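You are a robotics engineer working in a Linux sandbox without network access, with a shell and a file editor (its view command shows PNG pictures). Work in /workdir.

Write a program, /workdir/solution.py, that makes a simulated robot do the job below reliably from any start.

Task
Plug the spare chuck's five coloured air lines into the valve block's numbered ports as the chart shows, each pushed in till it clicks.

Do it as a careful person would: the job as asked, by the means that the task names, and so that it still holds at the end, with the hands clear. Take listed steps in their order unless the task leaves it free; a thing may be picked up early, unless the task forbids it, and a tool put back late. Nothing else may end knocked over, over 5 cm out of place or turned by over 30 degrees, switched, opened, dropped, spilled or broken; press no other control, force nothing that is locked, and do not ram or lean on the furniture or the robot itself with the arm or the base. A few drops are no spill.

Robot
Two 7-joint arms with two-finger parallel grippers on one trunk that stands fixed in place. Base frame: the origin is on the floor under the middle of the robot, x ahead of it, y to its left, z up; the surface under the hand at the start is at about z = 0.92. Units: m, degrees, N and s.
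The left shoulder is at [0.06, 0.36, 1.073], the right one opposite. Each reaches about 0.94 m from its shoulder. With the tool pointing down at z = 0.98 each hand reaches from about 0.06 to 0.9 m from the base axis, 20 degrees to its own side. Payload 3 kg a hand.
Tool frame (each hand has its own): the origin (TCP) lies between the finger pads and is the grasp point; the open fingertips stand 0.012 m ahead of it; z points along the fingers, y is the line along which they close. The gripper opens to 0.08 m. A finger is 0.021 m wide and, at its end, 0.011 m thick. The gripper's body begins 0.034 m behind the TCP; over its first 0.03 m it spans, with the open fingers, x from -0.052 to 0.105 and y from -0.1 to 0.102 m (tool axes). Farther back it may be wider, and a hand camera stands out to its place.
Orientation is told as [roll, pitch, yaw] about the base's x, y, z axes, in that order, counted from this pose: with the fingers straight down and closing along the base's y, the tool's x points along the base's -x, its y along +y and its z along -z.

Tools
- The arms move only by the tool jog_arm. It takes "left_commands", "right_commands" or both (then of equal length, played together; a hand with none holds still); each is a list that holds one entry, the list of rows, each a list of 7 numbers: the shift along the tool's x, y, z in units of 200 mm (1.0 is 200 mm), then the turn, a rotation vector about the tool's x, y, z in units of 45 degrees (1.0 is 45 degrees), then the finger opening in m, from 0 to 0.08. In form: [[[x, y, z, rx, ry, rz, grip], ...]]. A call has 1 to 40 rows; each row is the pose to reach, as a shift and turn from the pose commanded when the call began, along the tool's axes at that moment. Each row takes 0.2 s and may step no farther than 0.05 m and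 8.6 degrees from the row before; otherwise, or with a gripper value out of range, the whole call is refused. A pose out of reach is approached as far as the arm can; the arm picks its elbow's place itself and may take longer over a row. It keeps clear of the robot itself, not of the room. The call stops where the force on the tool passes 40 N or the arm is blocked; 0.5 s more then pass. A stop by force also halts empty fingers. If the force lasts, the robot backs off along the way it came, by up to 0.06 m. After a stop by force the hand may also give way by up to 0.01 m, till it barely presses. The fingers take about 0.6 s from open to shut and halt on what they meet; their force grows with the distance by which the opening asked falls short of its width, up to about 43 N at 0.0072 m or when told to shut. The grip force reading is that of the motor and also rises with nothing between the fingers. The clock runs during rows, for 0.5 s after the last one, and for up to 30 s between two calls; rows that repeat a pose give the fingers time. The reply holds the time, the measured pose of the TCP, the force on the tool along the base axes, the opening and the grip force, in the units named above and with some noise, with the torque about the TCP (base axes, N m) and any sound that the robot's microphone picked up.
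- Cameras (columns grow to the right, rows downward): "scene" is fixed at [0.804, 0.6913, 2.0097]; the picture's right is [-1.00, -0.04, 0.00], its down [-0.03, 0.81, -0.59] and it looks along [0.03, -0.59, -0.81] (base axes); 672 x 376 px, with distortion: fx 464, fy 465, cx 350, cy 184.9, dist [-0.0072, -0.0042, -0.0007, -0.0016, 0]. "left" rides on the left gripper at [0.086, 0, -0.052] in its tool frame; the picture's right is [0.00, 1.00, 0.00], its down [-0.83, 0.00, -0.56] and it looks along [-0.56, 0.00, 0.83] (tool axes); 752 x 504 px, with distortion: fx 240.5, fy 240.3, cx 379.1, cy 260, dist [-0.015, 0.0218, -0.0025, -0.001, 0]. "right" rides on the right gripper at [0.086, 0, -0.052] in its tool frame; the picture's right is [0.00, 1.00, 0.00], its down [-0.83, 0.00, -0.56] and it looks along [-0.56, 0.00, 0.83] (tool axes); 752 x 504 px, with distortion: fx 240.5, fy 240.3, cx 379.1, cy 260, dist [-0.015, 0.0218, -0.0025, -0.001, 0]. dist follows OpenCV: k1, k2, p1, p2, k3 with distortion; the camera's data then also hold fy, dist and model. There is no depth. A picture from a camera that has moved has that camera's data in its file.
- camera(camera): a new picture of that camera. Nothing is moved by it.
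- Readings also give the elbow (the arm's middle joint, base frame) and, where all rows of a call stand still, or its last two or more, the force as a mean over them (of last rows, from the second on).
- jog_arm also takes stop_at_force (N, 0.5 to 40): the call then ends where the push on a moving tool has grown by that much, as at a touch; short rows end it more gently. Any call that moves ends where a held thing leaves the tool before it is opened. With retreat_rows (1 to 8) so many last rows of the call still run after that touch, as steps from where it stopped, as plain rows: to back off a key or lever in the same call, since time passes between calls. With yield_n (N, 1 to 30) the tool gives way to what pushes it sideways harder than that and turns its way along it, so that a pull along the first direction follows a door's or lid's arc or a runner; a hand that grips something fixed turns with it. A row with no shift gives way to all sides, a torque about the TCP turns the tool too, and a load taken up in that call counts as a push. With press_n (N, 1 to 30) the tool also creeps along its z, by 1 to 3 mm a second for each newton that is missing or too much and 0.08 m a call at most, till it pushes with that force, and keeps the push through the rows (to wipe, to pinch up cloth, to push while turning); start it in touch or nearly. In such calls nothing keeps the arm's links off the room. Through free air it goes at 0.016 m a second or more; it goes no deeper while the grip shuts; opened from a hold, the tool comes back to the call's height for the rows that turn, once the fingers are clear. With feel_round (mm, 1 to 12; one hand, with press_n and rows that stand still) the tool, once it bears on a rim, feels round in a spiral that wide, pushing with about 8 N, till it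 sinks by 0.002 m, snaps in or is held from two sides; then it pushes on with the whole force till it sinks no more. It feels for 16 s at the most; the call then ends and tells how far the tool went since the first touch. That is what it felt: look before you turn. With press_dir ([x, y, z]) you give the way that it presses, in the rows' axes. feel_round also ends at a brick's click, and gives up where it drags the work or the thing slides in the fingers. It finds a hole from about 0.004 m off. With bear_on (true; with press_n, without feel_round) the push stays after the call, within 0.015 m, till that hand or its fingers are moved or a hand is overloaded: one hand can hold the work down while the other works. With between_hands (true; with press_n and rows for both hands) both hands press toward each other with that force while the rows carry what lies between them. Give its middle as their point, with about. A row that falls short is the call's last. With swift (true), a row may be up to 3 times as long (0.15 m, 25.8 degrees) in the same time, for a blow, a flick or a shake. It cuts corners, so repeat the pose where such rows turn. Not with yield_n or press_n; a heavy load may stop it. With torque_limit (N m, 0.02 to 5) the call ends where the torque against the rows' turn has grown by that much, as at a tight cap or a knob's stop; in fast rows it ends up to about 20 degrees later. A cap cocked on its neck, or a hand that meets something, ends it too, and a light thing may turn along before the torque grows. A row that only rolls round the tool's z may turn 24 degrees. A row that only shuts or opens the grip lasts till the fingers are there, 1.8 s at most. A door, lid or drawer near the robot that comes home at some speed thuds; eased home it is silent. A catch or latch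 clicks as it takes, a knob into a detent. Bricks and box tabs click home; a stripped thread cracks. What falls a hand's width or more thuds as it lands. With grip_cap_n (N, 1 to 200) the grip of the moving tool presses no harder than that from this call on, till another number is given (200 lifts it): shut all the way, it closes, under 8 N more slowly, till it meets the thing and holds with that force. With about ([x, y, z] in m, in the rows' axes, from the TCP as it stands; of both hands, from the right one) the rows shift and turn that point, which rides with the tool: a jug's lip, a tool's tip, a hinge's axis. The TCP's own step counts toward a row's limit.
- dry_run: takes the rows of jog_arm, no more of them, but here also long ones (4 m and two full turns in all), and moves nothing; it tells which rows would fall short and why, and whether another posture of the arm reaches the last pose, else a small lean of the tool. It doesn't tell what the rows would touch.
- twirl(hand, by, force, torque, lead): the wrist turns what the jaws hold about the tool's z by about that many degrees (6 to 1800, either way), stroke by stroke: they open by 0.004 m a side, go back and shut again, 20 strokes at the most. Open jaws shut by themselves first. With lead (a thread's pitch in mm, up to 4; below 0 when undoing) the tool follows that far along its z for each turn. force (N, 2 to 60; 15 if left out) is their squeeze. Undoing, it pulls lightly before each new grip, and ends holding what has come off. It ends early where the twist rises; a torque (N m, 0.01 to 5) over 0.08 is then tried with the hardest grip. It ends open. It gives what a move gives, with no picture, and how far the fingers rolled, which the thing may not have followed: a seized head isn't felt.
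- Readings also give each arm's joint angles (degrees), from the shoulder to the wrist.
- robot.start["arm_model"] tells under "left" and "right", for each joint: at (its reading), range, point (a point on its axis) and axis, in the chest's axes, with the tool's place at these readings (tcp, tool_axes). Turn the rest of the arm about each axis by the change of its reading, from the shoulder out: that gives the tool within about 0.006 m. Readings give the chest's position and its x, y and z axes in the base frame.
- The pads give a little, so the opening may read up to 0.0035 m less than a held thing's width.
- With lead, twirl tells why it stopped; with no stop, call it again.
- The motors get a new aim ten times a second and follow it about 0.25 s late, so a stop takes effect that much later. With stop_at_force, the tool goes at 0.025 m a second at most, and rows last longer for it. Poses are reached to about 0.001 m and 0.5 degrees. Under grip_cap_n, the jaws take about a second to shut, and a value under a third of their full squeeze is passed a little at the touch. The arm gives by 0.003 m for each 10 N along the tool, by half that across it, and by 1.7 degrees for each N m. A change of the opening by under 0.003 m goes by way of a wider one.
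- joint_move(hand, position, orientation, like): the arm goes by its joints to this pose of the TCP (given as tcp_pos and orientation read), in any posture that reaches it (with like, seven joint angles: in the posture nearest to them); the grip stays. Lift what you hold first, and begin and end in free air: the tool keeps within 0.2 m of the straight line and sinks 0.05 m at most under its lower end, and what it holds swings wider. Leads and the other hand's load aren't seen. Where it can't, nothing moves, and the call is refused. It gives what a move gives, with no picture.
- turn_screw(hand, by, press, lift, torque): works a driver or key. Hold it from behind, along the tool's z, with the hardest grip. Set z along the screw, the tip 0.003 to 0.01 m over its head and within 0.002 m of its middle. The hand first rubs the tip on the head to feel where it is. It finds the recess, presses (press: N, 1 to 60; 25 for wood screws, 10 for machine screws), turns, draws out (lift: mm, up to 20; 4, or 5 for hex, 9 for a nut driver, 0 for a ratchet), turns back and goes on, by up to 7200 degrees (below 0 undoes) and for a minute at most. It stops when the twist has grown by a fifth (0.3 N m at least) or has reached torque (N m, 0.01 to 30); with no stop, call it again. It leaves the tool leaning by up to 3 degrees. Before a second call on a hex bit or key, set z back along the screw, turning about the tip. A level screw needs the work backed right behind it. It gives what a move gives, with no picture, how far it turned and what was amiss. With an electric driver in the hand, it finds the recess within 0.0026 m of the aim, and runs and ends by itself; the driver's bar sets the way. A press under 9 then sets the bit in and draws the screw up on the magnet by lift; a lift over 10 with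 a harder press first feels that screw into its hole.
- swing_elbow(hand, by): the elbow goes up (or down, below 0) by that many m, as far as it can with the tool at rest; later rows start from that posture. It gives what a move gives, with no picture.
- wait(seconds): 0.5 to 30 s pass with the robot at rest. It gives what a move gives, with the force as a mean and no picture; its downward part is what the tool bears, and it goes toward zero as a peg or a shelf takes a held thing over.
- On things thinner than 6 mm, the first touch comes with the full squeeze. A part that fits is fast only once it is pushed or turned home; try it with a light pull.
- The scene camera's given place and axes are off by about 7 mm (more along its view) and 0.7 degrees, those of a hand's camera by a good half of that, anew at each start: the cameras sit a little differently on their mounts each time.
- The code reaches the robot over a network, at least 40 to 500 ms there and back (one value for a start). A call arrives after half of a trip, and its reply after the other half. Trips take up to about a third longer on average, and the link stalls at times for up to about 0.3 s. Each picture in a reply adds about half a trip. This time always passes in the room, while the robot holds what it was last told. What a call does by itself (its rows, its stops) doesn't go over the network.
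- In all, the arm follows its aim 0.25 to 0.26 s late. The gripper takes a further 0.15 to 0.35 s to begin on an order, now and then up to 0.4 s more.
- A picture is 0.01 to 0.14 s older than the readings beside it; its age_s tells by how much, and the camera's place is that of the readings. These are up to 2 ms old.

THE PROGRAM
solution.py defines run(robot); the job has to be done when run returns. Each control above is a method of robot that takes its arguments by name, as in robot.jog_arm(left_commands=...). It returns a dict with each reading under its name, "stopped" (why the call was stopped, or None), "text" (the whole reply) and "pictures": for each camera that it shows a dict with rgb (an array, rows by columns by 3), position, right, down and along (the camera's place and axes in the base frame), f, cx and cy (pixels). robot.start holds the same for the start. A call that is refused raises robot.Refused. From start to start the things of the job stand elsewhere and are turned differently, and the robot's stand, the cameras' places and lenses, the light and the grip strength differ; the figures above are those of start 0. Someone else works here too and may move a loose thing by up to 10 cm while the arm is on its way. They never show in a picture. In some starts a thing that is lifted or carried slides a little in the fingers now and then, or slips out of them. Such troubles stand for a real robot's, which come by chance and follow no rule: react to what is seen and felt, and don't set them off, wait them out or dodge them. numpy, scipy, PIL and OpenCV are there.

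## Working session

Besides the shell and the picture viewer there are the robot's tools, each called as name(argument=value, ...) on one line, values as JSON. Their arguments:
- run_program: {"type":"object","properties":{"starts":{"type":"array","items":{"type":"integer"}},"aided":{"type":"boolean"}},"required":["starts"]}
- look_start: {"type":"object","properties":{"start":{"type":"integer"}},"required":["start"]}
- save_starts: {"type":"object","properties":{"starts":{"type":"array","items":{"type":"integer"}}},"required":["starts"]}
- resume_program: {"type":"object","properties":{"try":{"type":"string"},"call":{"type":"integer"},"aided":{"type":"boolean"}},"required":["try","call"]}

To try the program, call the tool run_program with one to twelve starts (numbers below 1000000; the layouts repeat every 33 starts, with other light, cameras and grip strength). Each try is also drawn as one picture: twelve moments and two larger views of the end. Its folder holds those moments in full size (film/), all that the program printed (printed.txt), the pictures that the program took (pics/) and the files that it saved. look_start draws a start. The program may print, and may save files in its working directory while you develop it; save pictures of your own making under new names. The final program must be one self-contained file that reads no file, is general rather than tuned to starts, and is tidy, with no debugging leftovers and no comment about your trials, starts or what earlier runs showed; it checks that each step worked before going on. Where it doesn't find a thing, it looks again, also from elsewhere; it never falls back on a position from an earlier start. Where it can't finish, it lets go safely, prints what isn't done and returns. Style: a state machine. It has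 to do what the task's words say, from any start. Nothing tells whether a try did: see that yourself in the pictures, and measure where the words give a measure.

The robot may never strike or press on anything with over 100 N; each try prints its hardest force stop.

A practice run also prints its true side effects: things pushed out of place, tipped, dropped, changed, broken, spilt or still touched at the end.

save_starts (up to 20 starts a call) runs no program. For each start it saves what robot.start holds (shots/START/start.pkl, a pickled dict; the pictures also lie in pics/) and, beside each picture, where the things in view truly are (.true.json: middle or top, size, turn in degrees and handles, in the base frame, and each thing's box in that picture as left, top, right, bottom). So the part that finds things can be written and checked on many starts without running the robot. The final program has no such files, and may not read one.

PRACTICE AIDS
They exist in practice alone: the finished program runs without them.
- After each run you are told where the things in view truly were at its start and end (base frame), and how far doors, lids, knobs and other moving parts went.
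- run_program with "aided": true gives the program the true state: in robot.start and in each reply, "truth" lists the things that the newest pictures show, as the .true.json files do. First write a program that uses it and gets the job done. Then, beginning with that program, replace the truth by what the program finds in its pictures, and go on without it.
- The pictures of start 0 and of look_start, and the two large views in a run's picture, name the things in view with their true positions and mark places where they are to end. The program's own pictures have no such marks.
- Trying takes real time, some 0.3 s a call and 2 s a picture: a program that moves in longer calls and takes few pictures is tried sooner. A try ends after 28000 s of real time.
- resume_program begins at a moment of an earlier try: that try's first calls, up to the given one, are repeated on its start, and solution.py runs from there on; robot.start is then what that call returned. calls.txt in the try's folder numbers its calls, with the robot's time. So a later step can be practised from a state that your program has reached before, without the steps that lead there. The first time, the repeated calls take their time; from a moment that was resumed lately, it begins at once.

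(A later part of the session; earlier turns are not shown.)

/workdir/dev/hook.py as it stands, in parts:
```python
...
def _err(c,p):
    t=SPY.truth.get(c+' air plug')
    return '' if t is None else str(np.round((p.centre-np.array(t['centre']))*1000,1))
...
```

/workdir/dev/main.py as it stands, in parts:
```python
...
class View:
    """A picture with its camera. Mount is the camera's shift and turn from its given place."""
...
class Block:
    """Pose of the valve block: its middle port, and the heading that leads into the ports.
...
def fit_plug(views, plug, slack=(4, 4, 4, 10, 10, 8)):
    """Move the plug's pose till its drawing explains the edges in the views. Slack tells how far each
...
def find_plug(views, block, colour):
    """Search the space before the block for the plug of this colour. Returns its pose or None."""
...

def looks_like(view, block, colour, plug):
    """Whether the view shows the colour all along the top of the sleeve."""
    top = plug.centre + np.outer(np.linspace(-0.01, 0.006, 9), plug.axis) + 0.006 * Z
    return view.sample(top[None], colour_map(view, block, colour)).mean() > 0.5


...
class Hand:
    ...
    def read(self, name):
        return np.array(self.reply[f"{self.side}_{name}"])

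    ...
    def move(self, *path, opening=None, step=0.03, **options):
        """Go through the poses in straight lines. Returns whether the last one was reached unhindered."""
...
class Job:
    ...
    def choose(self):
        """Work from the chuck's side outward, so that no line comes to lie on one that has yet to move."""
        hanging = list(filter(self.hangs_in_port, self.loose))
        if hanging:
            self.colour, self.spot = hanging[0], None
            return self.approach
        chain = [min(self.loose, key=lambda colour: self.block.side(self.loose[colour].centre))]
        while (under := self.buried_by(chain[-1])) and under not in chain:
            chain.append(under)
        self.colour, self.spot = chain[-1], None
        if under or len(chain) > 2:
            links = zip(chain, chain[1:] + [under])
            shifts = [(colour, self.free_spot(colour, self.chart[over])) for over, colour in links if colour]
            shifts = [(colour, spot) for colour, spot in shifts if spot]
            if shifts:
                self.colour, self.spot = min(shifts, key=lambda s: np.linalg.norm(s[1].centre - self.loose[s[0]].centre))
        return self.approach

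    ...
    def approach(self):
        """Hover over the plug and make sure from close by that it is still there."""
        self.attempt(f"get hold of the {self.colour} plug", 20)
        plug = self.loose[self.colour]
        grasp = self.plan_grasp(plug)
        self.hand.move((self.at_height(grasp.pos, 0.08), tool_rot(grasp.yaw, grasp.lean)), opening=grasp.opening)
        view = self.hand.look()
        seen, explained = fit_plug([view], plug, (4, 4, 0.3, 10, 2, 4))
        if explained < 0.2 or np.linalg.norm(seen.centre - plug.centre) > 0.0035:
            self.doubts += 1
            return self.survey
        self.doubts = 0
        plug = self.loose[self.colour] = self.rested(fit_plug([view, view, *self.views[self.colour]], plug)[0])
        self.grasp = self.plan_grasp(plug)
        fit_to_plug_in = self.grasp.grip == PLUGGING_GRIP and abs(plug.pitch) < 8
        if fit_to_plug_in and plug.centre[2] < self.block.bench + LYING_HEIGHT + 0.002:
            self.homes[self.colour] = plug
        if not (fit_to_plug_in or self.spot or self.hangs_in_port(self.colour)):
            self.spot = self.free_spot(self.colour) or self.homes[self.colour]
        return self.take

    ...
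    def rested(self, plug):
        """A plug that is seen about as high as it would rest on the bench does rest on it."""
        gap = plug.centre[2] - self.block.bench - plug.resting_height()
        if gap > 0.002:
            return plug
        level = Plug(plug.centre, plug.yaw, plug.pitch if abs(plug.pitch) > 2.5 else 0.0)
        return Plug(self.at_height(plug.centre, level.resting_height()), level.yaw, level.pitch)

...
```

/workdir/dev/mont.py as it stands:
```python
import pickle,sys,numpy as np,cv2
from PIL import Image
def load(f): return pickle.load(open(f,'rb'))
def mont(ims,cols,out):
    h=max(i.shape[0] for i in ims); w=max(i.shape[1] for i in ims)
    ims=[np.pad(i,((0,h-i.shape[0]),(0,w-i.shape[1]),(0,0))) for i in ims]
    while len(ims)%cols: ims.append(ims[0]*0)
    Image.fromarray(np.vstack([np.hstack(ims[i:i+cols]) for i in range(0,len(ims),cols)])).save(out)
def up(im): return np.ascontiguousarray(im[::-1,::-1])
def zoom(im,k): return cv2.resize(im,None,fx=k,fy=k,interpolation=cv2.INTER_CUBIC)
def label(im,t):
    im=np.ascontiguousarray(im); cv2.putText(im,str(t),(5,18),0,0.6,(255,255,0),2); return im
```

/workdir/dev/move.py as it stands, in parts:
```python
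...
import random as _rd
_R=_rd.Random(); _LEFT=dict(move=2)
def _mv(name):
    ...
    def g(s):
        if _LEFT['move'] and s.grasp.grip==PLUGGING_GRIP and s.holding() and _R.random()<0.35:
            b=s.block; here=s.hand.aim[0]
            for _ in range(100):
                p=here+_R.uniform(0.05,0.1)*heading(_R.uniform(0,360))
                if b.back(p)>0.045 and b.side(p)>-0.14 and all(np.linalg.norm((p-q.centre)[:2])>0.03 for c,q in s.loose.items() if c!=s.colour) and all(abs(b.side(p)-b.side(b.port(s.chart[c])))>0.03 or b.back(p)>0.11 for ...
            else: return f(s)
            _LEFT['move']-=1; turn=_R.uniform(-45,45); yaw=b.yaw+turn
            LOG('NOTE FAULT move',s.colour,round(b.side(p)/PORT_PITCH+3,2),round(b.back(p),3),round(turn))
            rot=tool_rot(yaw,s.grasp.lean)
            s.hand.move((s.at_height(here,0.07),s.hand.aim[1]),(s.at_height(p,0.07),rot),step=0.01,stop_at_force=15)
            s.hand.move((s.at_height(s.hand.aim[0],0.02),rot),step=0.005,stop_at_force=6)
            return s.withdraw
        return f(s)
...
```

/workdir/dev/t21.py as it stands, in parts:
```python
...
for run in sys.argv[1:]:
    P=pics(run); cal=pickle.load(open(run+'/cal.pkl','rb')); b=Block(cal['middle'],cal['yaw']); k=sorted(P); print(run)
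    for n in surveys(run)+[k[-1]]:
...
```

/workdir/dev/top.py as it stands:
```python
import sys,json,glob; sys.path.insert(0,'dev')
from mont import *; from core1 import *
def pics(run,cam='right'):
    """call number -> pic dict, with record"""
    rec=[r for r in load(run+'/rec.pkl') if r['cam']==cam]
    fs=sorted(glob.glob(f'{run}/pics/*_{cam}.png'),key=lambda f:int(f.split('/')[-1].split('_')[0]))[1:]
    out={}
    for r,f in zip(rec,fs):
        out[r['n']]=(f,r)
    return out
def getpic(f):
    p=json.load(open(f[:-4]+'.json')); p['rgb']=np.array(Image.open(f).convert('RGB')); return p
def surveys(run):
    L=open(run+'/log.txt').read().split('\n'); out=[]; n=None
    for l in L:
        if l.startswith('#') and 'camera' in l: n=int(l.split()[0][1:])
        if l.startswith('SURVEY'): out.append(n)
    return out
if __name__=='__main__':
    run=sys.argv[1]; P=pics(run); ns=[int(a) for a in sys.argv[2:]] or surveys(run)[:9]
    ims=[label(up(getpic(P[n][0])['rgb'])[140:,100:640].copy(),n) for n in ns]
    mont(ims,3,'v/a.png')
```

```bash
cd /workdir && python dev/sum.py runs/019*; dev/lg runs/019_start36 170 | grep "SURVEY\|FAULT\|lay_down\|carry\|NOTE grasp" | head -48; python dev/top.py runs/019_start36
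```

```text
019_start35 [move] !stop@take#32 !balk:y Y>-0.18 Y>-0.18 B [move] !heard: pop#99 !balk:y !moved !stop@take#117 !stop@take#118 !balk:y rear16 Y>-0.18 Y G>6.21 R W G !inspect B ~ !back_out !put_back B>0.82 B | Done
019_start36 Y>-0.18 [move] !balk:b R>4.16 W>2.97 Y [move] !balk:b !stop@take#129 !stop@take#130 !balk:b rear16 !stop@take#145 !stop@take#146 B>0.82 rear26 B>0.82 !stop@lay_down#164 !moved !moved !moved !moved !moved !moved !moved !moved !moved !moved !moved !moved !moved !moved !moved !let_go | Not done: could not get hold of the blue plug. Not plugged in: red, green, blue, white.
019_start45 Y>-0.18 B [move] !balk:w Y [move] !balk:g R W ~ G | Done
019_start60 [move] !balk:y B [move] !balk:g R>5.21 Y>-0.18 Y W R G | Done
019_start62 [move] !balk:w Y>-0.18 B Y [move] !balk:g R !moved rear26 W>3.18 W !moved G | Done
019_start74 Y>-0.18 [move] !balk:y B [move] !balk:y !moved Y G>6.21 R W G | Done
SURVEY R(3.89,57,7.0 y-6 p0) Y(0.17,85,7.0 y-7 p0) G(5.62,79,7.0 y0 p0) B(1.71,42,7.0 y-0 p0) W(2.85,76,7.0 y1 p0) seated []
NOTE grasp grip 0.005 turn 0 lean 3 overlap 0.0 0.0 (0.15,85,7.0 y-7 p0) err [-0.4  0.5 -0.3] [ 0.3713 -0.2769  0.9337]
STATE lay_down yellow spot (-0.18,68,7.0 y0 p0) hold [ 5.9 -0.  -7.1] p0.0 r0.0
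SURVEY R(3.89,57,7.0 y-6 p0) Y(-0.18,69,7.0 y3 p0) G(5.61,79,7.0 y0 p0) B(1.71,42,7.0 y-0 p0) W(2.85,76,7.0 y1 p0) seated []
NOTE grasp grip 0.005 turn 0 lean 7 overlap 0.0 0.0 (1.70,41,7.0 y-0 p0) err [-0.7  0.9 -0.3] [ 0.4144 -0.3361  0.9344]
NOTE FAULT move blue 1.29 0.12 -41
SURVEY R(3.89,57,7.0 y-6 p0) Y(-0.16,69,7.0 y6 p0) G(5.62,79,7.0 y0 p0) B(1.34,116,7.0 y-22 p0) W(2.84,76,7.0 y-5 p0) seated []
NOTE grasp grip 0.005 turn 0 lean 7 overlap 0.0 0.0 (3.89,57,7.0 y-5 p0) err [ 0.2  0.7 -0.3] [ 0.3992 -0.4187  0.9344]
STATE lay_down red spot (4.16,60,7.0 y0 p0) hold [ 5.9 -0.  -7.7] p0.0 r0.0
SURVEY R(4.12,61,7.0 y-9 p0) Y(-0.17,68,7.0 y6 p0) G(5.62,79,7.0 y0 p0) B(1.34,116,7.0 y-21 p0) W(2.85,76,7.0 y-5 p0) seated []
NOTE grasp grip 0.005 turn 0 lean 3 overlap 0.0 0.0 (2.84,76,7.0 y-5 p0) err [ 0.4  0.5 -0.3] [ 0.381  -0.3791  0.9337]
STATE lay_down white spot (2.97,68,7.0 y0 p0) hold [ 6.  -0.  -7.8] p0.0 r0.0
SURVEY R(4.12,60,7.0 y-9 p0) Y(-0.17,68,7.0 y7 p0) G(5.63,79,7.0 y0 p0) B(1.41,114,7.4 y-15 p-3) W(2.97,69,7.0 y-2 p0) seated []
NOTE grasp grip 0.005 turn 0 lean 7 overlap 0.0 0.0 (-0.17,68,7.0 y7 p0) err [-0.6  1.  -0.3] [ 0.3875 -0.2658  0.9344]
STATE carry yellow  hold [ 5.8  0.  -7.7] p0.0 r0.0
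SURVEY R(4.12,61,7.0 y-9 p0) G(5.62,79,7.0 y1 p0) B(1.42,114,7.0 y-16 p0) W(2.97,69,7.0 y-2 p0) seated ['yellow']
NOTE grasp grip 0.005 turn 0 lean -7 overlap 0.0 0.0 (1.40,114,7.0 y-15 p0) err [-0.3  0.8 -0.3] [ 0.3438 -0.3242  0.9344]
NOTE FAULT move blue 3.11 0.175 33
SURVEY R(4.11,61,7.0 y-9 p0) G(5.62,79,7.0 y0 p0) W(2.96,67,7.0 y-3 p0) B(2.92,169,7.0 y-5 p0) seated ['yellow']
NOTE grasp grip 0.005 turn 0 lean -15 overlap 0.0 0.0 (2.91,169,7.0 y-5 p0) err [-0.2  0.4 -1.3] [ 0.2902 -0.3824  0.9355]
SURVEY R(4.12,60,7.0 y-9 p0) G(5.62,79,7.0 y0 p0) W(2.95,67,7.0 y-3 p0) B(2.92,169,7.0 y-5 p0) seated ['yellow']
NOTE grasp grip 0.016 turn 0 lean -15 overlap 0.0 0.0 (2.92,169,7.0 y-5 p0) err [-0.4  0.1 -1.3] [ 0.279  -0.3818  0.9355]
STATE lay_down blue spot (0.82,68,7.0 y0 p0) hold [ 13.1  -0.  -11.2] p0.0 r0.0
SURVEY R(4.10,60,7.0 y-13 p0) G(5.61,79,7.0 y0 p0) B(0.50,78,10.1 y56 p-18) W(2.95,67,7.0 y-6 p0) seated ['yellow']
NOTE grasp grip 0.026 turn -5 lean 7 overlap 0.0 0.0 (0.50,78,10.1 y56 p-18) err [-0.3  0.2 -0.2] [ 0.3693 -0.312   0.9457]
STATE lay_down blue spot (0.82,68,7.0 y0 p0) hold [ 25.2   0.  -15.8] p-18.4 r0.0
SURVEY R(4.11,60,7.0 y-13 p0) G(5.62,79,7.0 y0 p0) W(2.95,67,7.0 y-6 p0) B(0.55,79,8.4 y70 p-9) seated ['yellow']
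SURVEY R(4.12,60,7.0 y-13 p0) G(5.63,79,7.0 y-1 p0) W(2.96,67,7.6 y-7 p3) B(0.56,85,11.7 y94 p-13) seated ['yellow']
SURVEY R(4.10,60,7.0 y-13 p0) G(5.62,79,7.0 y1 p0) B(0.59,85,9.1 y93 p-13) W(2.95,67,7.0 y-6 p0) seated ['yellow']
SURVEY R(4.12,60,7.0 y-13 p0) G(5.63,79,7.0 y-1 p0) W(2.96,67,7.0 y-6 p0) B(0.58,87,14.6 y95 p7) seated ['yellow']
SURVEY R(4.11,61,7.0 y-13 p0) G(5.64,80,7.0 y-1 p0) B(0.62,88,17.9 y94 p7) W(2.96,67,8.2 y-6 p5) seated ['yellow']
SURVEY R(4.11,59,7.0 y-13 p0) G(5.63,79,7.0 y0 p0) W(2.95,66,7.0 y-6 p0) B(0.58,85,9.2 y93 p-14) seated ['yellow']
SURVEY R(4.12,60,7.0 y-13 p0) G(5.63,79,7.0 y-1 p0) B(0.56,80,9.3 y63 p-15) W(2.96,67,7.8 y-7 p4) seated ['yellow']
SURVEY R(4.10,60,7.0 y-13 p0) G(5.62,79,7.0 y1 p0) B(0.55,80,8.8 y68 p-11) W(2.94,67,7.0 y-6 p0) seated ['yellow']
SURVEY R(4.11,60,7.0 y-13 p0) G(5.63,79,7.0 y-1 p0) W(2.96,67,7.0 y-7 p0) B(0.62,88,16.5 y93 p8) seated ['yellow']
SURVEY R(4.12,61,7.0 y-13 p0) G(5.65,80,7.0 y-0 p0) B(0.59,87,15.4 y94 p8) W(2.96,67,8.3 y-6 p6) seated ['yellow']
SURVEY R(4.11,60,7.0 y-14 p0) G(5.63,79,7.0 y1 p0) B(0.65,85,17.2 y87 p-21) W(2.95,67,7.0 y-6 p0) seated ['yellow']
SURVEY R(4.11,60,7.0 y-13 p0) G(5.62,79,7.0 y-1 p0) W(2.95,67,7.9 y-6 p4) B(0.58,85,11.7 y92 p-14) seated ['yellow']
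SURVEY R(4.08,60,7.0 y-13 p0) G(5.60,79,7.0 y1 p0) B(0.55,86,14.2 y95 p-14) W(2.94,67,7.0 y-6 p0) seated ['yellow']
SURVEY R(4.11,60,7.0 y-14 p0) G(5.63,79,7.0 y-1 p0) W(2.96,68,7.0 y-6 p0) B(0.61,88,16.2 y94 p7) seated ['yellow']
SURVEY R(4.12,60,8.0 y-13 p4) G(5.65,80,7.0 y-0 p0) B(0.62,88,16.9 y93 p6) W(2.96,67,8.1 y-6 p5) seated ['yellow']
SURVEY R(4.11,60,7.0 y-14 p0) G(5.62,79,7.0 y0 p0) W(2.95,67,7.0 y-6 p0) B(0.56,80,9.4 y63 p-16) seated ['yellow']
```

View /workdir/v/a.png

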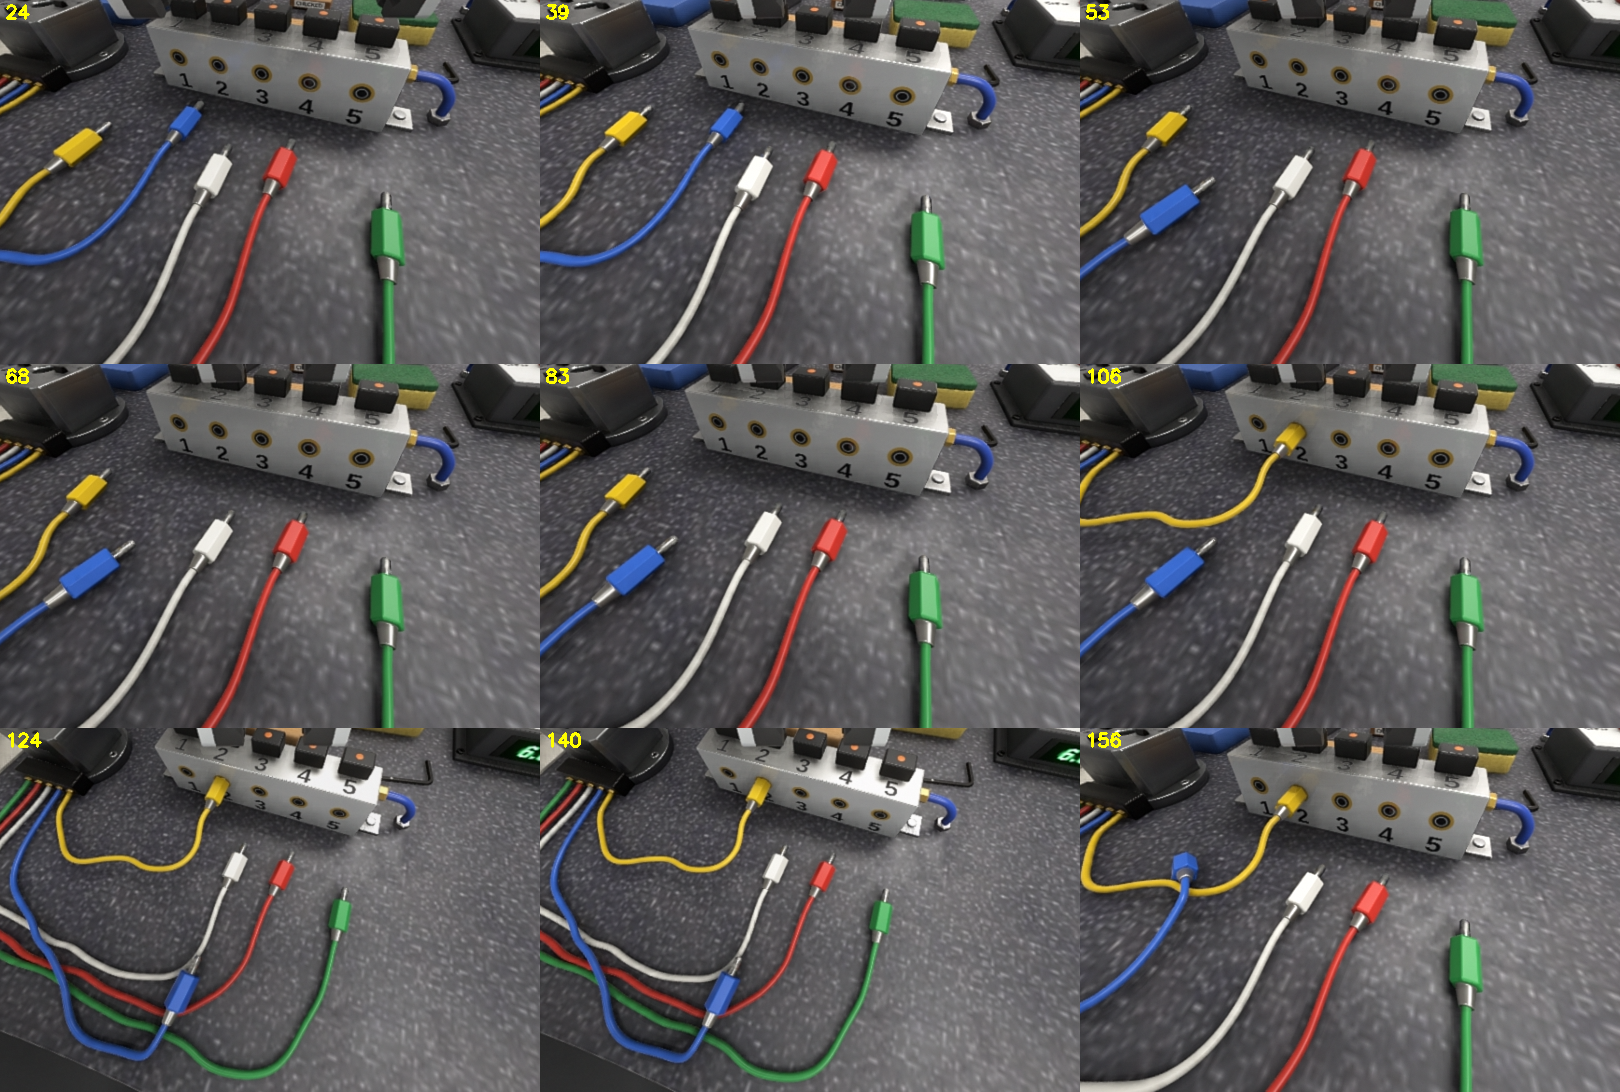

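```bash
cd /workdir && cat > dev/t22.py <<'EOF'
import sys,glob,pickle,time; sys.path.insert(0,'dev')
from top import *
import main
from main import *
A=[]
for run,c in (('runs/019_start36','blue'),):
    P=pics(run); cal=pickle.load(open(run+'/cal.pkl','rb')); b=Block(cal['middle'],cal['yaw']); k=sorted(P)
    L=open(run+'/log.txt').read().split('\n'); ns=[]; n=None; last=None; prev=''
    for l in L:
        if l.startswith('#') and 'camera' in l: n=int(l.split()[0][1:])
        if l.startswith('SURVEY'): last=n
        if l.startswith('STATE'):
            if l.split()[1]=='survey' and prev=='approach': ns.append(last)
            prev=l.split()[1]
    for n in ns[:6]:
        i=k.index(n); views=[View(getpic(P[m][0]),cal['mount']) for m in k[i-1:i+2]]
        t=[t for t in P[n][1]['truth'] if t['name']==c+' air plug'][0]
        p=find_plug(views[:2],b,c); r=find_plug(views,b,c)
        f=lambda p:'None' if p is None else f'{np.round((p.centre-t["centre"])*1000,1)} y{p.yaw:.0f} p{p.pitch:.0f}'
        chk=''
        for q in (p,r):
            if q:
                s,e=fit_plug(views[2:],q,(4,4,0.3,10,2,4)); chk+=f' chk {np.linalg.norm(s.centre-q.centre)*1000:.1f} {e:.2f}'
        print(run,n,t.get('yaw'),t.get('tilt'),'|',f(p),'| 3 views',f(r),chk)
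        if n in ns[:2]: A+=[label(up(getpic(P[m][0])['rgb'])[140:,100:640].copy(),m) for m in k[i-1:i+2]]
mont(A,3,'v/a.png')
EOF
python dev/t22.py
```

```text
runs/019_start36 178 -30.0 69 | [ 0.1  0.3 -1. ] y70 p-9 | 3 views None  chk 3.5 0.13
runs/019_start36 188 -30.0 69 | [-5.9 -0.   1.5] y94 p-13 | 3 views [-1.1  0.1  1.3] y66 p-21  chk 5.3 0.22 chk 0.4 0.33
runs/019_start36 194 -30.0 69 | [-5.  -1.  -0.6] y93 p-13 | 3 views None  chk 1.1 0.12
runs/019_start36 204 -30.0 69 | [-7.6 -0.7  4.3] y95 p7 | 3 views [-1.3  3.  -2.8] y54 p-10  chk 7.1 0.28 chk 0.4 0.42
runs/019_start36 210 -30.0 69 | [-8.3 -2.1  7.6] y94 p7 | 3 views [-1.5  4.1 -4.6] y56 p-12  chk 6.4 0.28 chk 0.4 0.39
runs/019_start36 224 -30.0 69 | [-5.5 -0.8  0.4] y93 p-14 | 3 views None  chk 3.7 0.14
```

View /workdir/v/a.png

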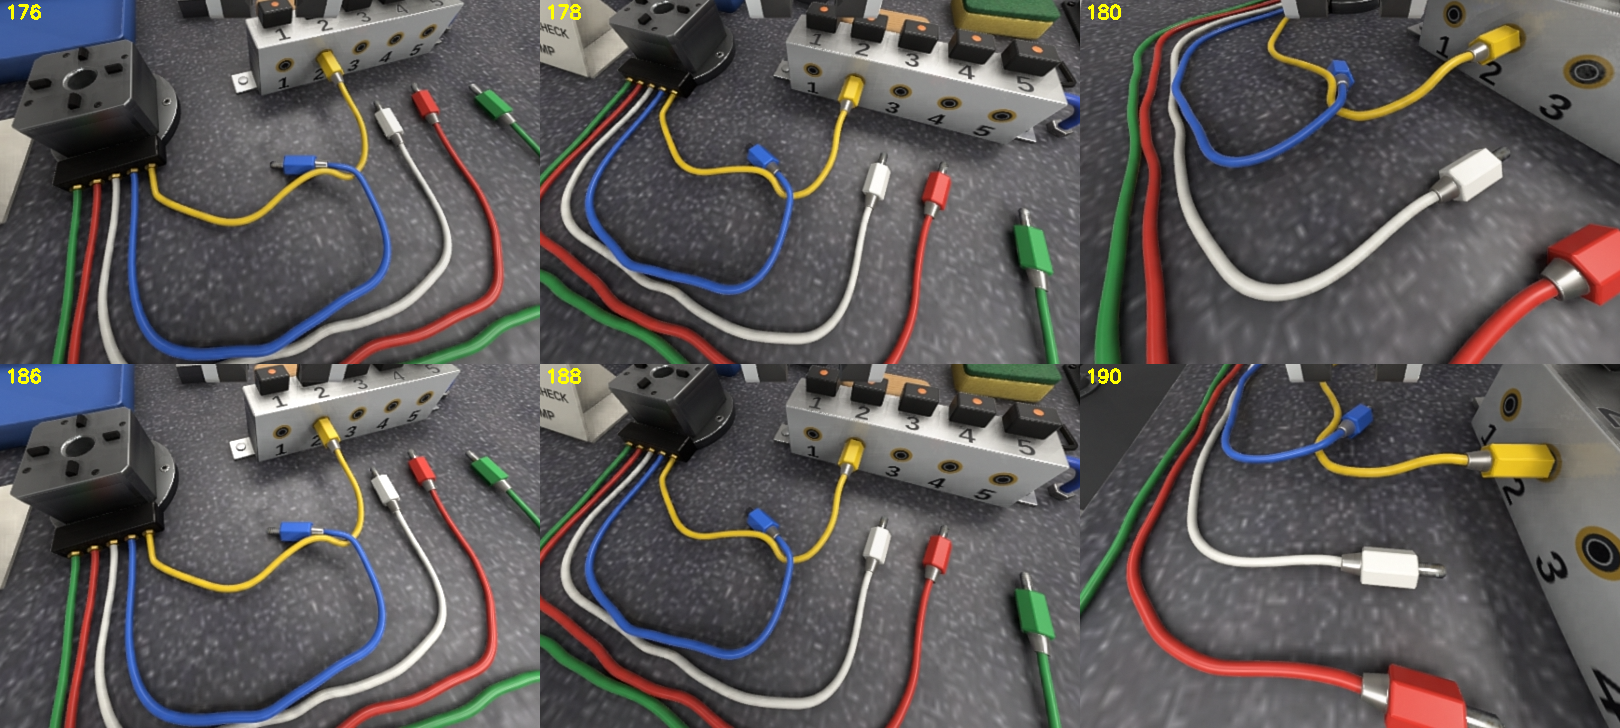

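```bash
cd /workdir && python - <<'EOF'
p='dev/main.py'; s=open(p).read()
def rep(a,b):
    global s
    assert s.count(a)==1,(s.count(a),a)
    s=s.replace(a,b)
rep('''        seen, explained = fit_plug([view], plug, (4, 4, 0.3, 10, 2, 4))
        if explained < 0.2 or np.linalg.norm(seen.centre - plug.centre) > 0.0035:
            self.doubts += 1
            return self.survey
        self.doubts = 0
        plug = self.loose[self.colour] = self.rested(fit_plug([view, view, *self.views[self.colour]], plug)[0])
''','''        views = [view, *self.views[self.colour]]
        if not confirms(view, plug):
            plug = find_plug(views, self.block, self.colour)
            if not (plug and confirms(view, plug)):
                self.doubts += 1
                return self.survey
        self.doubts = 0
        plug = self.loose[self.colour] = self.rested(fit_plug([view, *views], plug)[0])
''')
rep('''def looks_like(view''','''def confirms(view, plug):
    """Whether the view shows the plug where it is thought to be."""
    seen, explained = fit_plug([view], plug, (4, 4, 0.3, 10, 2, 4))
    return explained > 0.2 and np.linalg.norm(seen.centre - plug.centre) < 0.0035


def looks_like(view''')
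open(p,'w').write(s)
p='dev/move.py'; s=open(p).read()
s=s.replace("_LEFT=dict(move=2)","_LEFT=dict(move=1)").replace("_R.random()<0.35","_R.random()<0.3")
open(p,'w').write(s)
EOF
cat dev/main.py dev/hook.py dev/move.py > solution.py; python -c "import solution"; rm -f log.txt
```

```text
(no output)
```

run_program(starts=[36,35,43,49,55,37], aided=true)

```text
start 36: the program ran to its end; ended at 377 s after 236 calls; force stops 0; side effects: none; picture: runs/020_start36/film.png
truly, at the start (base frame, m): yellow air line middle [0.334, -0.222, 0.927]; yellow air plug middle [0.377, -0.278, 0.927], turned -97.0 degrees; blue air line middle [0.34, -0.248, 0.923]; blue air plug middle [0.421, -0.337, 0.927], turned -90.0 degrees; white air line middle [0.317, -0.262, 0.923]; white air plug middle [0.387, -0.38, 0.927], turned -88.0 degrees; red air line middle [0.311, -0.273, 0.923]; red air plug middle [0.405, -0.42, 0.927], turned -95.0 degrees; green air line middle [0.296, -0.296, 0.923]; green air plug middle [0.384, -0.486, 0.927], turned -90.0 degrees; port chart middle [0.461, 0.02, 0.987], turned -92.0 degrees; finished parts tray middle [0.64, -0.05, 0.935], turned -90.0 degrees; finished workpiece middle [0.66, -0.26, 0.933], turned -10.0 degrees; nail brush middle [0.56, -0.36, 0.937], turned -90.0 degrees; hex key middle [0.56, -0.51, 0.922], turned -80.0 degrees; scrap tin middle [0.83, 0.03, 0.937], turned -90.0 degrees
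truly, at the end (base frame, m): yellow air line middle [0.378, -0.274, 0.94]; yellow air plug middle [0.452, -0.348, 0.956], turned -90.0 degrees; blue air line middle [0.357, -0.25, 0.932]; blue air plug middle [0.452, -0.31, 0.956], turned -90.0 degrees; white air line middle [0.353, -0.284, 0.931]; white air plug middle [0.452, -0.424, 0.956], turned -90.0 degrees; red air line middle [0.344, -0.306, 0.93]; red air plug middle [0.452, -0.462, 0.956], turned -90.0 degrees; green air line middle [0.31, -0.251, 0.929]; green air plug middle [0.452, -0.386, 0.956], turned -90.0 degrees; nail brush middle [0.56, -0.36, 0.937], turned -90.0 degrees; hex key middle [0.56, -0.51, 0.922], turned -80.0 degrees; sponge middle [0.65, -0.49, 0.936]; finished workpiece middle [0.66, -0.26, 0.933], turned -10.0 degrees; rubber stamp middle [0.7, -0.38, 0.959], turned -90.0 degrees; air supply valve middle [0.656, -0.641, 0.982], turned to 90.0 degrees (shut 0.0, open 90.0)
truly, parts that move: air supply valve turns from 0 (shut) to 90 (open) degrees: 90 at the start, 90 to 90 on the way, 90 at the end; chuck valve turns from 0 (shut) to 90 (open) degrees: 0 at the start, 0 to 0 on the way, 0 at the end; top drawer slides from 0 (shut) to 420 (open) mm: 0 at the start, 0 to 0 on the way, 0 at the end
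Done: blue in port 1, yellow in port 2, green in port 3, white in port 4, red in port 5

start 35: the program ran to its end; ended at 351 s after 212 calls; force stops 0; side effects: none; picture: runs/020_start35/film.png
truly, at the start (base frame, m): yellow air line middle [0.514, -0.034, 0.923]; yellow air plug middle [0.598, -0.056, 0.927], turned -48.0 degrees; blue air line middle [0.518, -0.05, 0.923]; blue air plug middle [0.63, -0.072, 0.927], turned -43.0 degrees; white air line middle [0.526, -0.064, 0.923]; white air plug middle [0.675, -0.091, 0.927], turned -45.0 degrees; red air line middle [0.526, -0.078, 0.923]; red air plug middle [0.7, -0.118, 0.927], turned -44.0 degrees; green air line middle [0.52, -0.101, 0.923]; green air plug middle [0.714, -0.167, 0.927], turned -52.0 degrees; port chart middle [0.347, 0.151, 0.987], turned -28.0 degrees; finished parts tray middle [0.594, 0.311, 0.935], turned -45.0 degrees; finished workpiece middle [0.757, 0.177, 0.933], turned 35.0 degrees; nail brush middle [0.757, 0.036, 0.937], turned -45.0 degrees
truly, at the end (base frame, m): yellow air line middle [0.56, -0.03, 0.939]; yellow air plug middle [0.672, -0.032, 0.956], turned -45.0 degrees; blue air line middle [0.556, -0.029, 0.937]; blue air plug middle [0.645, -0.006, 0.956], turned -45.0 degrees; white air line middle [0.562, -0.06, 0.931]; white air plug middle [0.726, -0.086, 0.956], turned -45.0 degrees; red air line middle [0.563, -0.076, 0.93]; red air plug middle [0.752, -0.113, 0.956], turned -45.0 degrees; green air line middle [0.511, -0.067, 0.929]; green air plug middle [0.699, -0.059, 0.956], turned -45.0 degrees; nail brush middle [0.757, 0.036, 0.937], turned -45.0 degrees; hex key middle [0.863, -0.07, 0.922], turned -35.0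 degrees; sponge middle [0.912, 0.007, 0.936]; finished workpiece middle [0.757, 0.177, 0.933], turned 35.0 degrees; rubber stamp middle [0.87, 0.121, 0.959], turned -45.0 degrees; air supply valve middle [1.023, -0.095, 0.982], turned to 90.0 degrees (shut 0.0, open 90.0)
truly, parts that move: air supply valve turns from 0 (shut) to 90 (open) degrees: 90 at the start, 90 to 90 on the way, 90 at the end; chuck valve turns from 0 (shut) to 90 (open) degrees: 0 at the start, 0 to 0 on the way, 0 at the end
Done: blue in port 1, yellow in port 2, green in port 3, white in port 4, red in port 5

start 43: the program ran to its end; ended at 454 s after 279 calls; force stops 0; side effects: none; picture: runs/020_start43/film.png
truly, at the start (base frame, m): yellow air line middle [0.396, -0.234, 0.923]; yellow air plug middle [0.455, -0.298, 0.927], turned -89.0 degrees; blue air line middle [0.381, -0.241, 0.923]; blue air plug middle [0.45, -0.334, 0.927], turned -96.0 degrees; white air line middle [0.366, -0.254, 0.923]; white air plug middle [0.442, -0.37, 0.927], turned -93.0 degrees; red air line middle [0.359, -0.274, 0.923]; red air plug middle [0.451, -0.415, 0.927], turned -86.0 degrees; green air line middle [0.342, -0.292, 0.923]; green air plug middle [0.426, -0.484, 0.927], turned -93.0 degrees; port chart middle [0.517, 0.005, 0.987], turned -88.0 degrees; finished parts tray middle [0.69, -0.05, 0.935], turned -90.0 degrees; hex key middle [0.61, -0.51, 0.922], turned -80.0 degrees; nail brush middle [0.61, -0.36, 0.937], turned -90.0 degrees; finished workpiece middle [0.71, -0.26, 0.933], turned -10.0 degrees
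truly, at the end (base frame, m): yellow air line middle [0.425, -0.268, 0.938]; yellow air plug middle [0.502, -0.348, 0.956], turned -90.0 degrees; blue air line middle [0.405, -0.238, 0.929]; blue air plug middle [0.501, -0.31, 0.956], turned -91.0 degrees; white air line middle [0.42, -0.281, 0.938]; white air plug middle [0.502, -0.424, 0.956], turned -90.0 degrees; red air line middle [0.393, -0.301, 0.929]; red air plug middle [0.502, -0.462, 0.956], turned -90.0 degrees; green air line middle [0.361, -0.253, 0.929]; green air plug middle [0.502, -0.386, 0.956], turned -90.0 degrees; nail brush middle [0.61, -0.36, 0.937], turned -90.0 degrees; hex key middle [0.61, -0.51, 0.922], turned -80.0 degrees; sponge middle [0.7, -0.49, 0.936]; finished workpiece middle [0.71, -0.26, 0.933], turned -10.0 degrees; rubber stamp middle [0.75, -0.38, 0.959], turned -90.0 degrees; air supply valve middle [0.706, -0.641, 0.982], turned to 90.0 degrees (shut 0.0, open 90.0)
truly, parts that move: air supply valve turns from 0 (shut) to 90 (open) degrees: 90 at the start, 90 to 90 on the way, 90 at the end; chuck valve turns from 0 (shut) to 90 (open) degrees: 0 at the start, 0 to 0 on the way, 0 at the end
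Done: blue in port 1, yellow in port 2, green in port 3, white in port 4, red in port 5

start 49: the program ran to its end; ended at 416 s after 236 calls; force stops 0; side effects: none; picture: runs/020_start49/film.png
truly, at the start (base frame, m): yellow air line middle [0.517, -0.027, 0.923]; yellow air plug middle [0.601, -0.028, 0.927], turned -39.0 degrees; blue air line middle [0.517, -0.05, 0.923]; blue air plug middle [0.63, -0.078, 0.927], turned -46.0 degrees; white air line middle [0.53, -0.066, 0.923]; white air plug middle [0.676, -0.086, 0.927], turned -39.0 degrees; red air line middle [0.523, -0.08, 0.923]; red air plug middle [0.69, -0.121, 0.927], turned -48.0 degrees; green air line middle [0.538, -0.101, 0.923]; green air plug middle [0.754, -0.16, 0.927], turned -46.0 degrees; finished workpiece middle [0.757, 0.177, 0.933], turned 35.0 degrees; finished parts tray middle [0.594, 0.311, 0.935], turned -45.0 degrees; nail brush middle [0.757, 0.035, 0.937], turned -45.0 degrees; rubber stamp middle [0.87, 0.12, 0.959], turned -45.0 degrees; port chart middle [0.387, 0.19, 0.987], turned -48.0 degrees; steel parts dish middle [0.813, 0.389, 0.941], turned -45.0 degrees
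truly, at the end (base frame, m): yellow air line middle [0.581, 0.001, 0.963]; yellow air plug middle [0.671, -0.033, 0.956], turned -46.0 degrees; blue air line middle [0.532, -0.028, 0.934]; blue air plug middle [0.645, -0.006, 0.956], turned -45.0 degrees; white air line middle [0.554, -0.054, 0.932]; white air plug middle [0.725, -0.086, 0.956], turned -45.0 degrees; red air line middle [0.568, -0.078, 0.931]; red air plug middle [0.752, -0.113, 0.956], turned -45.0 degrees; green air line middle [0.502, -0.07, 0.929]; green air plug middle [0.699, -0.059, 0.956], turned -45.0 degrees; nail brush middle [0.757, 0.035, 0.937], turned -45.0 degrees; hex key middle [0.863, -0.071, 0.922], turned -35.0 degrees; sponge middle [0.912, 0.007, 0.936]; finished workpiece middle [0.757, 0.177, 0.933], turned 35.0 degrees; rubber stamp middle [0.87, 0.12, 0.959], turned -45.0 degrees; air supply valve middle [1.023, -0.095, 0.982], turned to 90.0 degrees (shut 0.0, open 90.0)
truly, parts that move: air supply valve turns from 0 (shut) to 90 (open) degrees: 90 at the start, 90 to 90 on the way, 90 at the end; chuck valve turns from 0 (shut) to 90 (open) degrees: 0 at the start, 0 to 0 on the way, 0 at the end
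Done: blue in port 1, yellow in port 2, green in port 3, white in port 4, red in port 5

start 55: the program ran to its end; ended at 376 s after 212 calls; force stops 0; side effects: none; picture: runs/020_start55/film.png
truly, at the start (base frame, m): yellow air line middle [0.537, -0.06, 0.926]; yellow air plug middle [0.608, -0.062, 0.927], turned -46.0 degrees; blue air line middle [0.558, -0.078, 0.923]; blue air plug middle [0.682, -0.09, 0.927], turned -50.0 degrees; white air line middle [0.55, -0.102, 0.923]; white air plug middle [0.69, -0.144, 0.927], turned -49.0 degrees; red air line middle [0.554, -0.117, 0.923]; red air plug middle [0.723, -0.163, 0.927], turned -47.0 degrees; green air line middle [0.561, -0.13, 0.923]; green air plug middle [0.765, -0.173, 0.927], turned -50.0 degrees; port chart middle [0.456, 0.19, 0.987], turned -50.0 degrees; finished parts tray middle [0.629, 0.276, 0.935], turned -45.0 degrees; finished workpiece middle [0.792, 0.141, 0.933], turned 35.0 degrees; nail brush middle [0.792, 0.0, 0.937], turned -45.0 degrees; cut-out slug middle [0.711, 0.441, 0.929], turned -50.0 degrees; steel parts dish middle [0.849, 0.354, 0.941], turned -45.0 degrees
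truly, at the end (base frame, m): yellow air line middle [0.601, -0.067, 0.941]; yellow air plug middle [0.707, -0.068, 0.956], turned -45.0 degrees; blue air line middle [0.569, -0.066, 0.934]; blue air plug middle [0.68, -0.041, 0.956], turned -45.0 degrees; white air line middle [0.594, -0.091, 0.931]; white air plug middle [0.761, -0.122, 0.956], turned -45.0 degrees; red air line middle [0.6, -0.113, 0.93]; red air plug middle [0.788, -0.149, 0.956], turned -45.0 degrees; green air line middle [0.546, -0.107, 0.929]; green air plug middle [0.734, -0.095, 0.956], turned -45.0 degrees; nail brush middle [0.792, 0.0, 0.937], turned -45.0 degrees; hex key middle [0.898, -0.106, 0.922], turned -35.0 degrees; sponge middle [0.948, -0.028, 0.936]; finished workpiece middle [0.792, 0.141, 0.933], turned 35.0 degrees; rubber stamp middle [0.905, 0.085, 0.959], turned -45.0 degrees; air supply valve middle [1.058, -0.131, 0.982], turned to 90.0 degrees (shut 0.0, open 90.0)
truly, parts that move: air supply valve turns from 0 (shut) to 90 (open) degrees: 90 at the start, 90 to 90 on the way, 90 at the end; chuck valve turns from 0 (shut) to 90 (open) degrees: 0 at the start, 0 to 0 on the way, 0 at the end
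Done: blue in port 1, yellow in port 2, green in port 3, white in port 4, red in port 5

start 37: the program ran to its end; ended at 303 s after 170 calls; force stops 0; side effects: none; picture: runs/020_start37/film.png
truly, at the start (base frame, m): yellow air line middle [0.344, -0.273, 0.923]; yellow air plug middle [0.404, -0.324, 0.927], turned -88.0 degrees; blue air line middle [0.329, -0.294, 0.923]; blue air plug middle [0.393, -0.388, 0.927], turned -89.0 degrees; white air line middle [0.315, -0.311, 0.923]; white air plug middle [0.383, -0.423, 0.927], turned -84.0 degrees; red air line middle [0.307, -0.326, 0.923]; red air plug middle [0.393, -0.473, 0.927], turned -86.0 degrees; green air line middle [0.297, -0.345, 0.923]; green air plug middle [0.39, -0.54, 0.927], turned -94.0 degrees; port chart middle [0.36, -0.048, 0.987], turned -116.0 degrees; finished parts tray middle [0.64, -0.1, 0.935], turned -90.0 degrees; nail brush middle [0.56, -0.41, 0.937], turned -90.0 degrees; finished workpiece middle [0.66, -0.31, 0.933], turned -10.0 degrees; cut-out slug middle [0.814, -0.041, 0.929], turned -95.0 degrees; scrap tin middle [0.83, -0.02, 0.937], turned -90.0 degrees
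truly, at the end (base frame, m): yellow air line middle [0.376, -0.32, 0.937]; yellow air plug middle [0.452, -0.398, 0.956], turned -90.0 degrees; blue air line middle [0.359, -0.299, 0.931]; blue air plug middle [0.452, -0.36, 0.956], turned -89.0 degrees; white air line middle [0.354, -0.334, 0.931]; white air plug middle [0.452, -0.474, 0.956], turned -90.0 degrees; red air line middle [0.344, -0.353, 0.929]; red air plug middle [0.452, -0.512, 0.956], turned -89.0 degrees; green air line middle [0.309, -0.305, 0.929]; green air plug middle [0.452, -0.436, 0.956], turned -90.0 degrees; nail brush middle [0.56, -0.41, 0.937], turned -90.0 degrees; hex key middle [0.56, -0.56, 0.922], turned -80.0 degrees; sponge middle [0.65, -0.54, 0.936]; finished workpiece middle [0.66, -0.31, 0.933], turned -10.0 degrees; rubber stamp middle [0.7, -0.43, 0.959], turned -90.0 degrees; air supply valve middle [0.656, -0.691, 0.982], turned to 90.0 degrees (shut 0.0, open 90.0)
truly, parts that move: air supply valve turns from 0 (shut) to 90 (open) degrees: 90 at the start, 90 to 90 on the way, 90 at the end; chuck valve turns from 0 (shut) to 90 (open) degrees: 0 at the start, 0 to 0 on the way, 0 at the end
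Done: blue in port 1, yellow in port 2, green in port 3, white in port 4, red in port 5
```

```bash
cd /workdir && python dev/sum.py runs/020*; cat dev/main.py dev/hook.py > solution.py; python -c "import solution"; rm -f log.txt
```

```text
020_start35 [move] !balk:y B Y>-0.18 !stop@survey#74 !heard: thud#74 rear36 !balk:y rear36 Y>-0.18 Y G>6.16 R W G | Done
020_start36 Y>-0.18 B R>4.16 W>3.05 Y [move] !balk:g R W G ~ !back_out !put_back G>6.18 G | Done
020_start37 B W>3.00 Y [move] !balk:g R W G | Done
020_start43 [move] !stop@take#32 !balk:y B R>4.24 G>6.19 R W Y !put_back Y>2.45 rear36 !stop@take#161 !stop@take#162 !balk:y rear36 !stop@take#173 !stop@take#174 !balk:y rear36 !stop@take#185 !stop@take#186 !balk:y rear36 !stop@take#197 !stop@take#198 !balk:y rear36 !stop@take#209 !stop@take#210 !balk:y rear16 Y>2.45 Y G | Done
020_start49 Y>-0.18 [move] !balk:b Y B ~ !back_out !put_back B>0.82 B ~ !back_out !put_back B>0.82 B G>6.16 R W ~ G | Done
020_start55 B [move] !balk:y !balk:y rear16 Y>-0.18 Y G>5.44 G>6.21 R W G | Done
```

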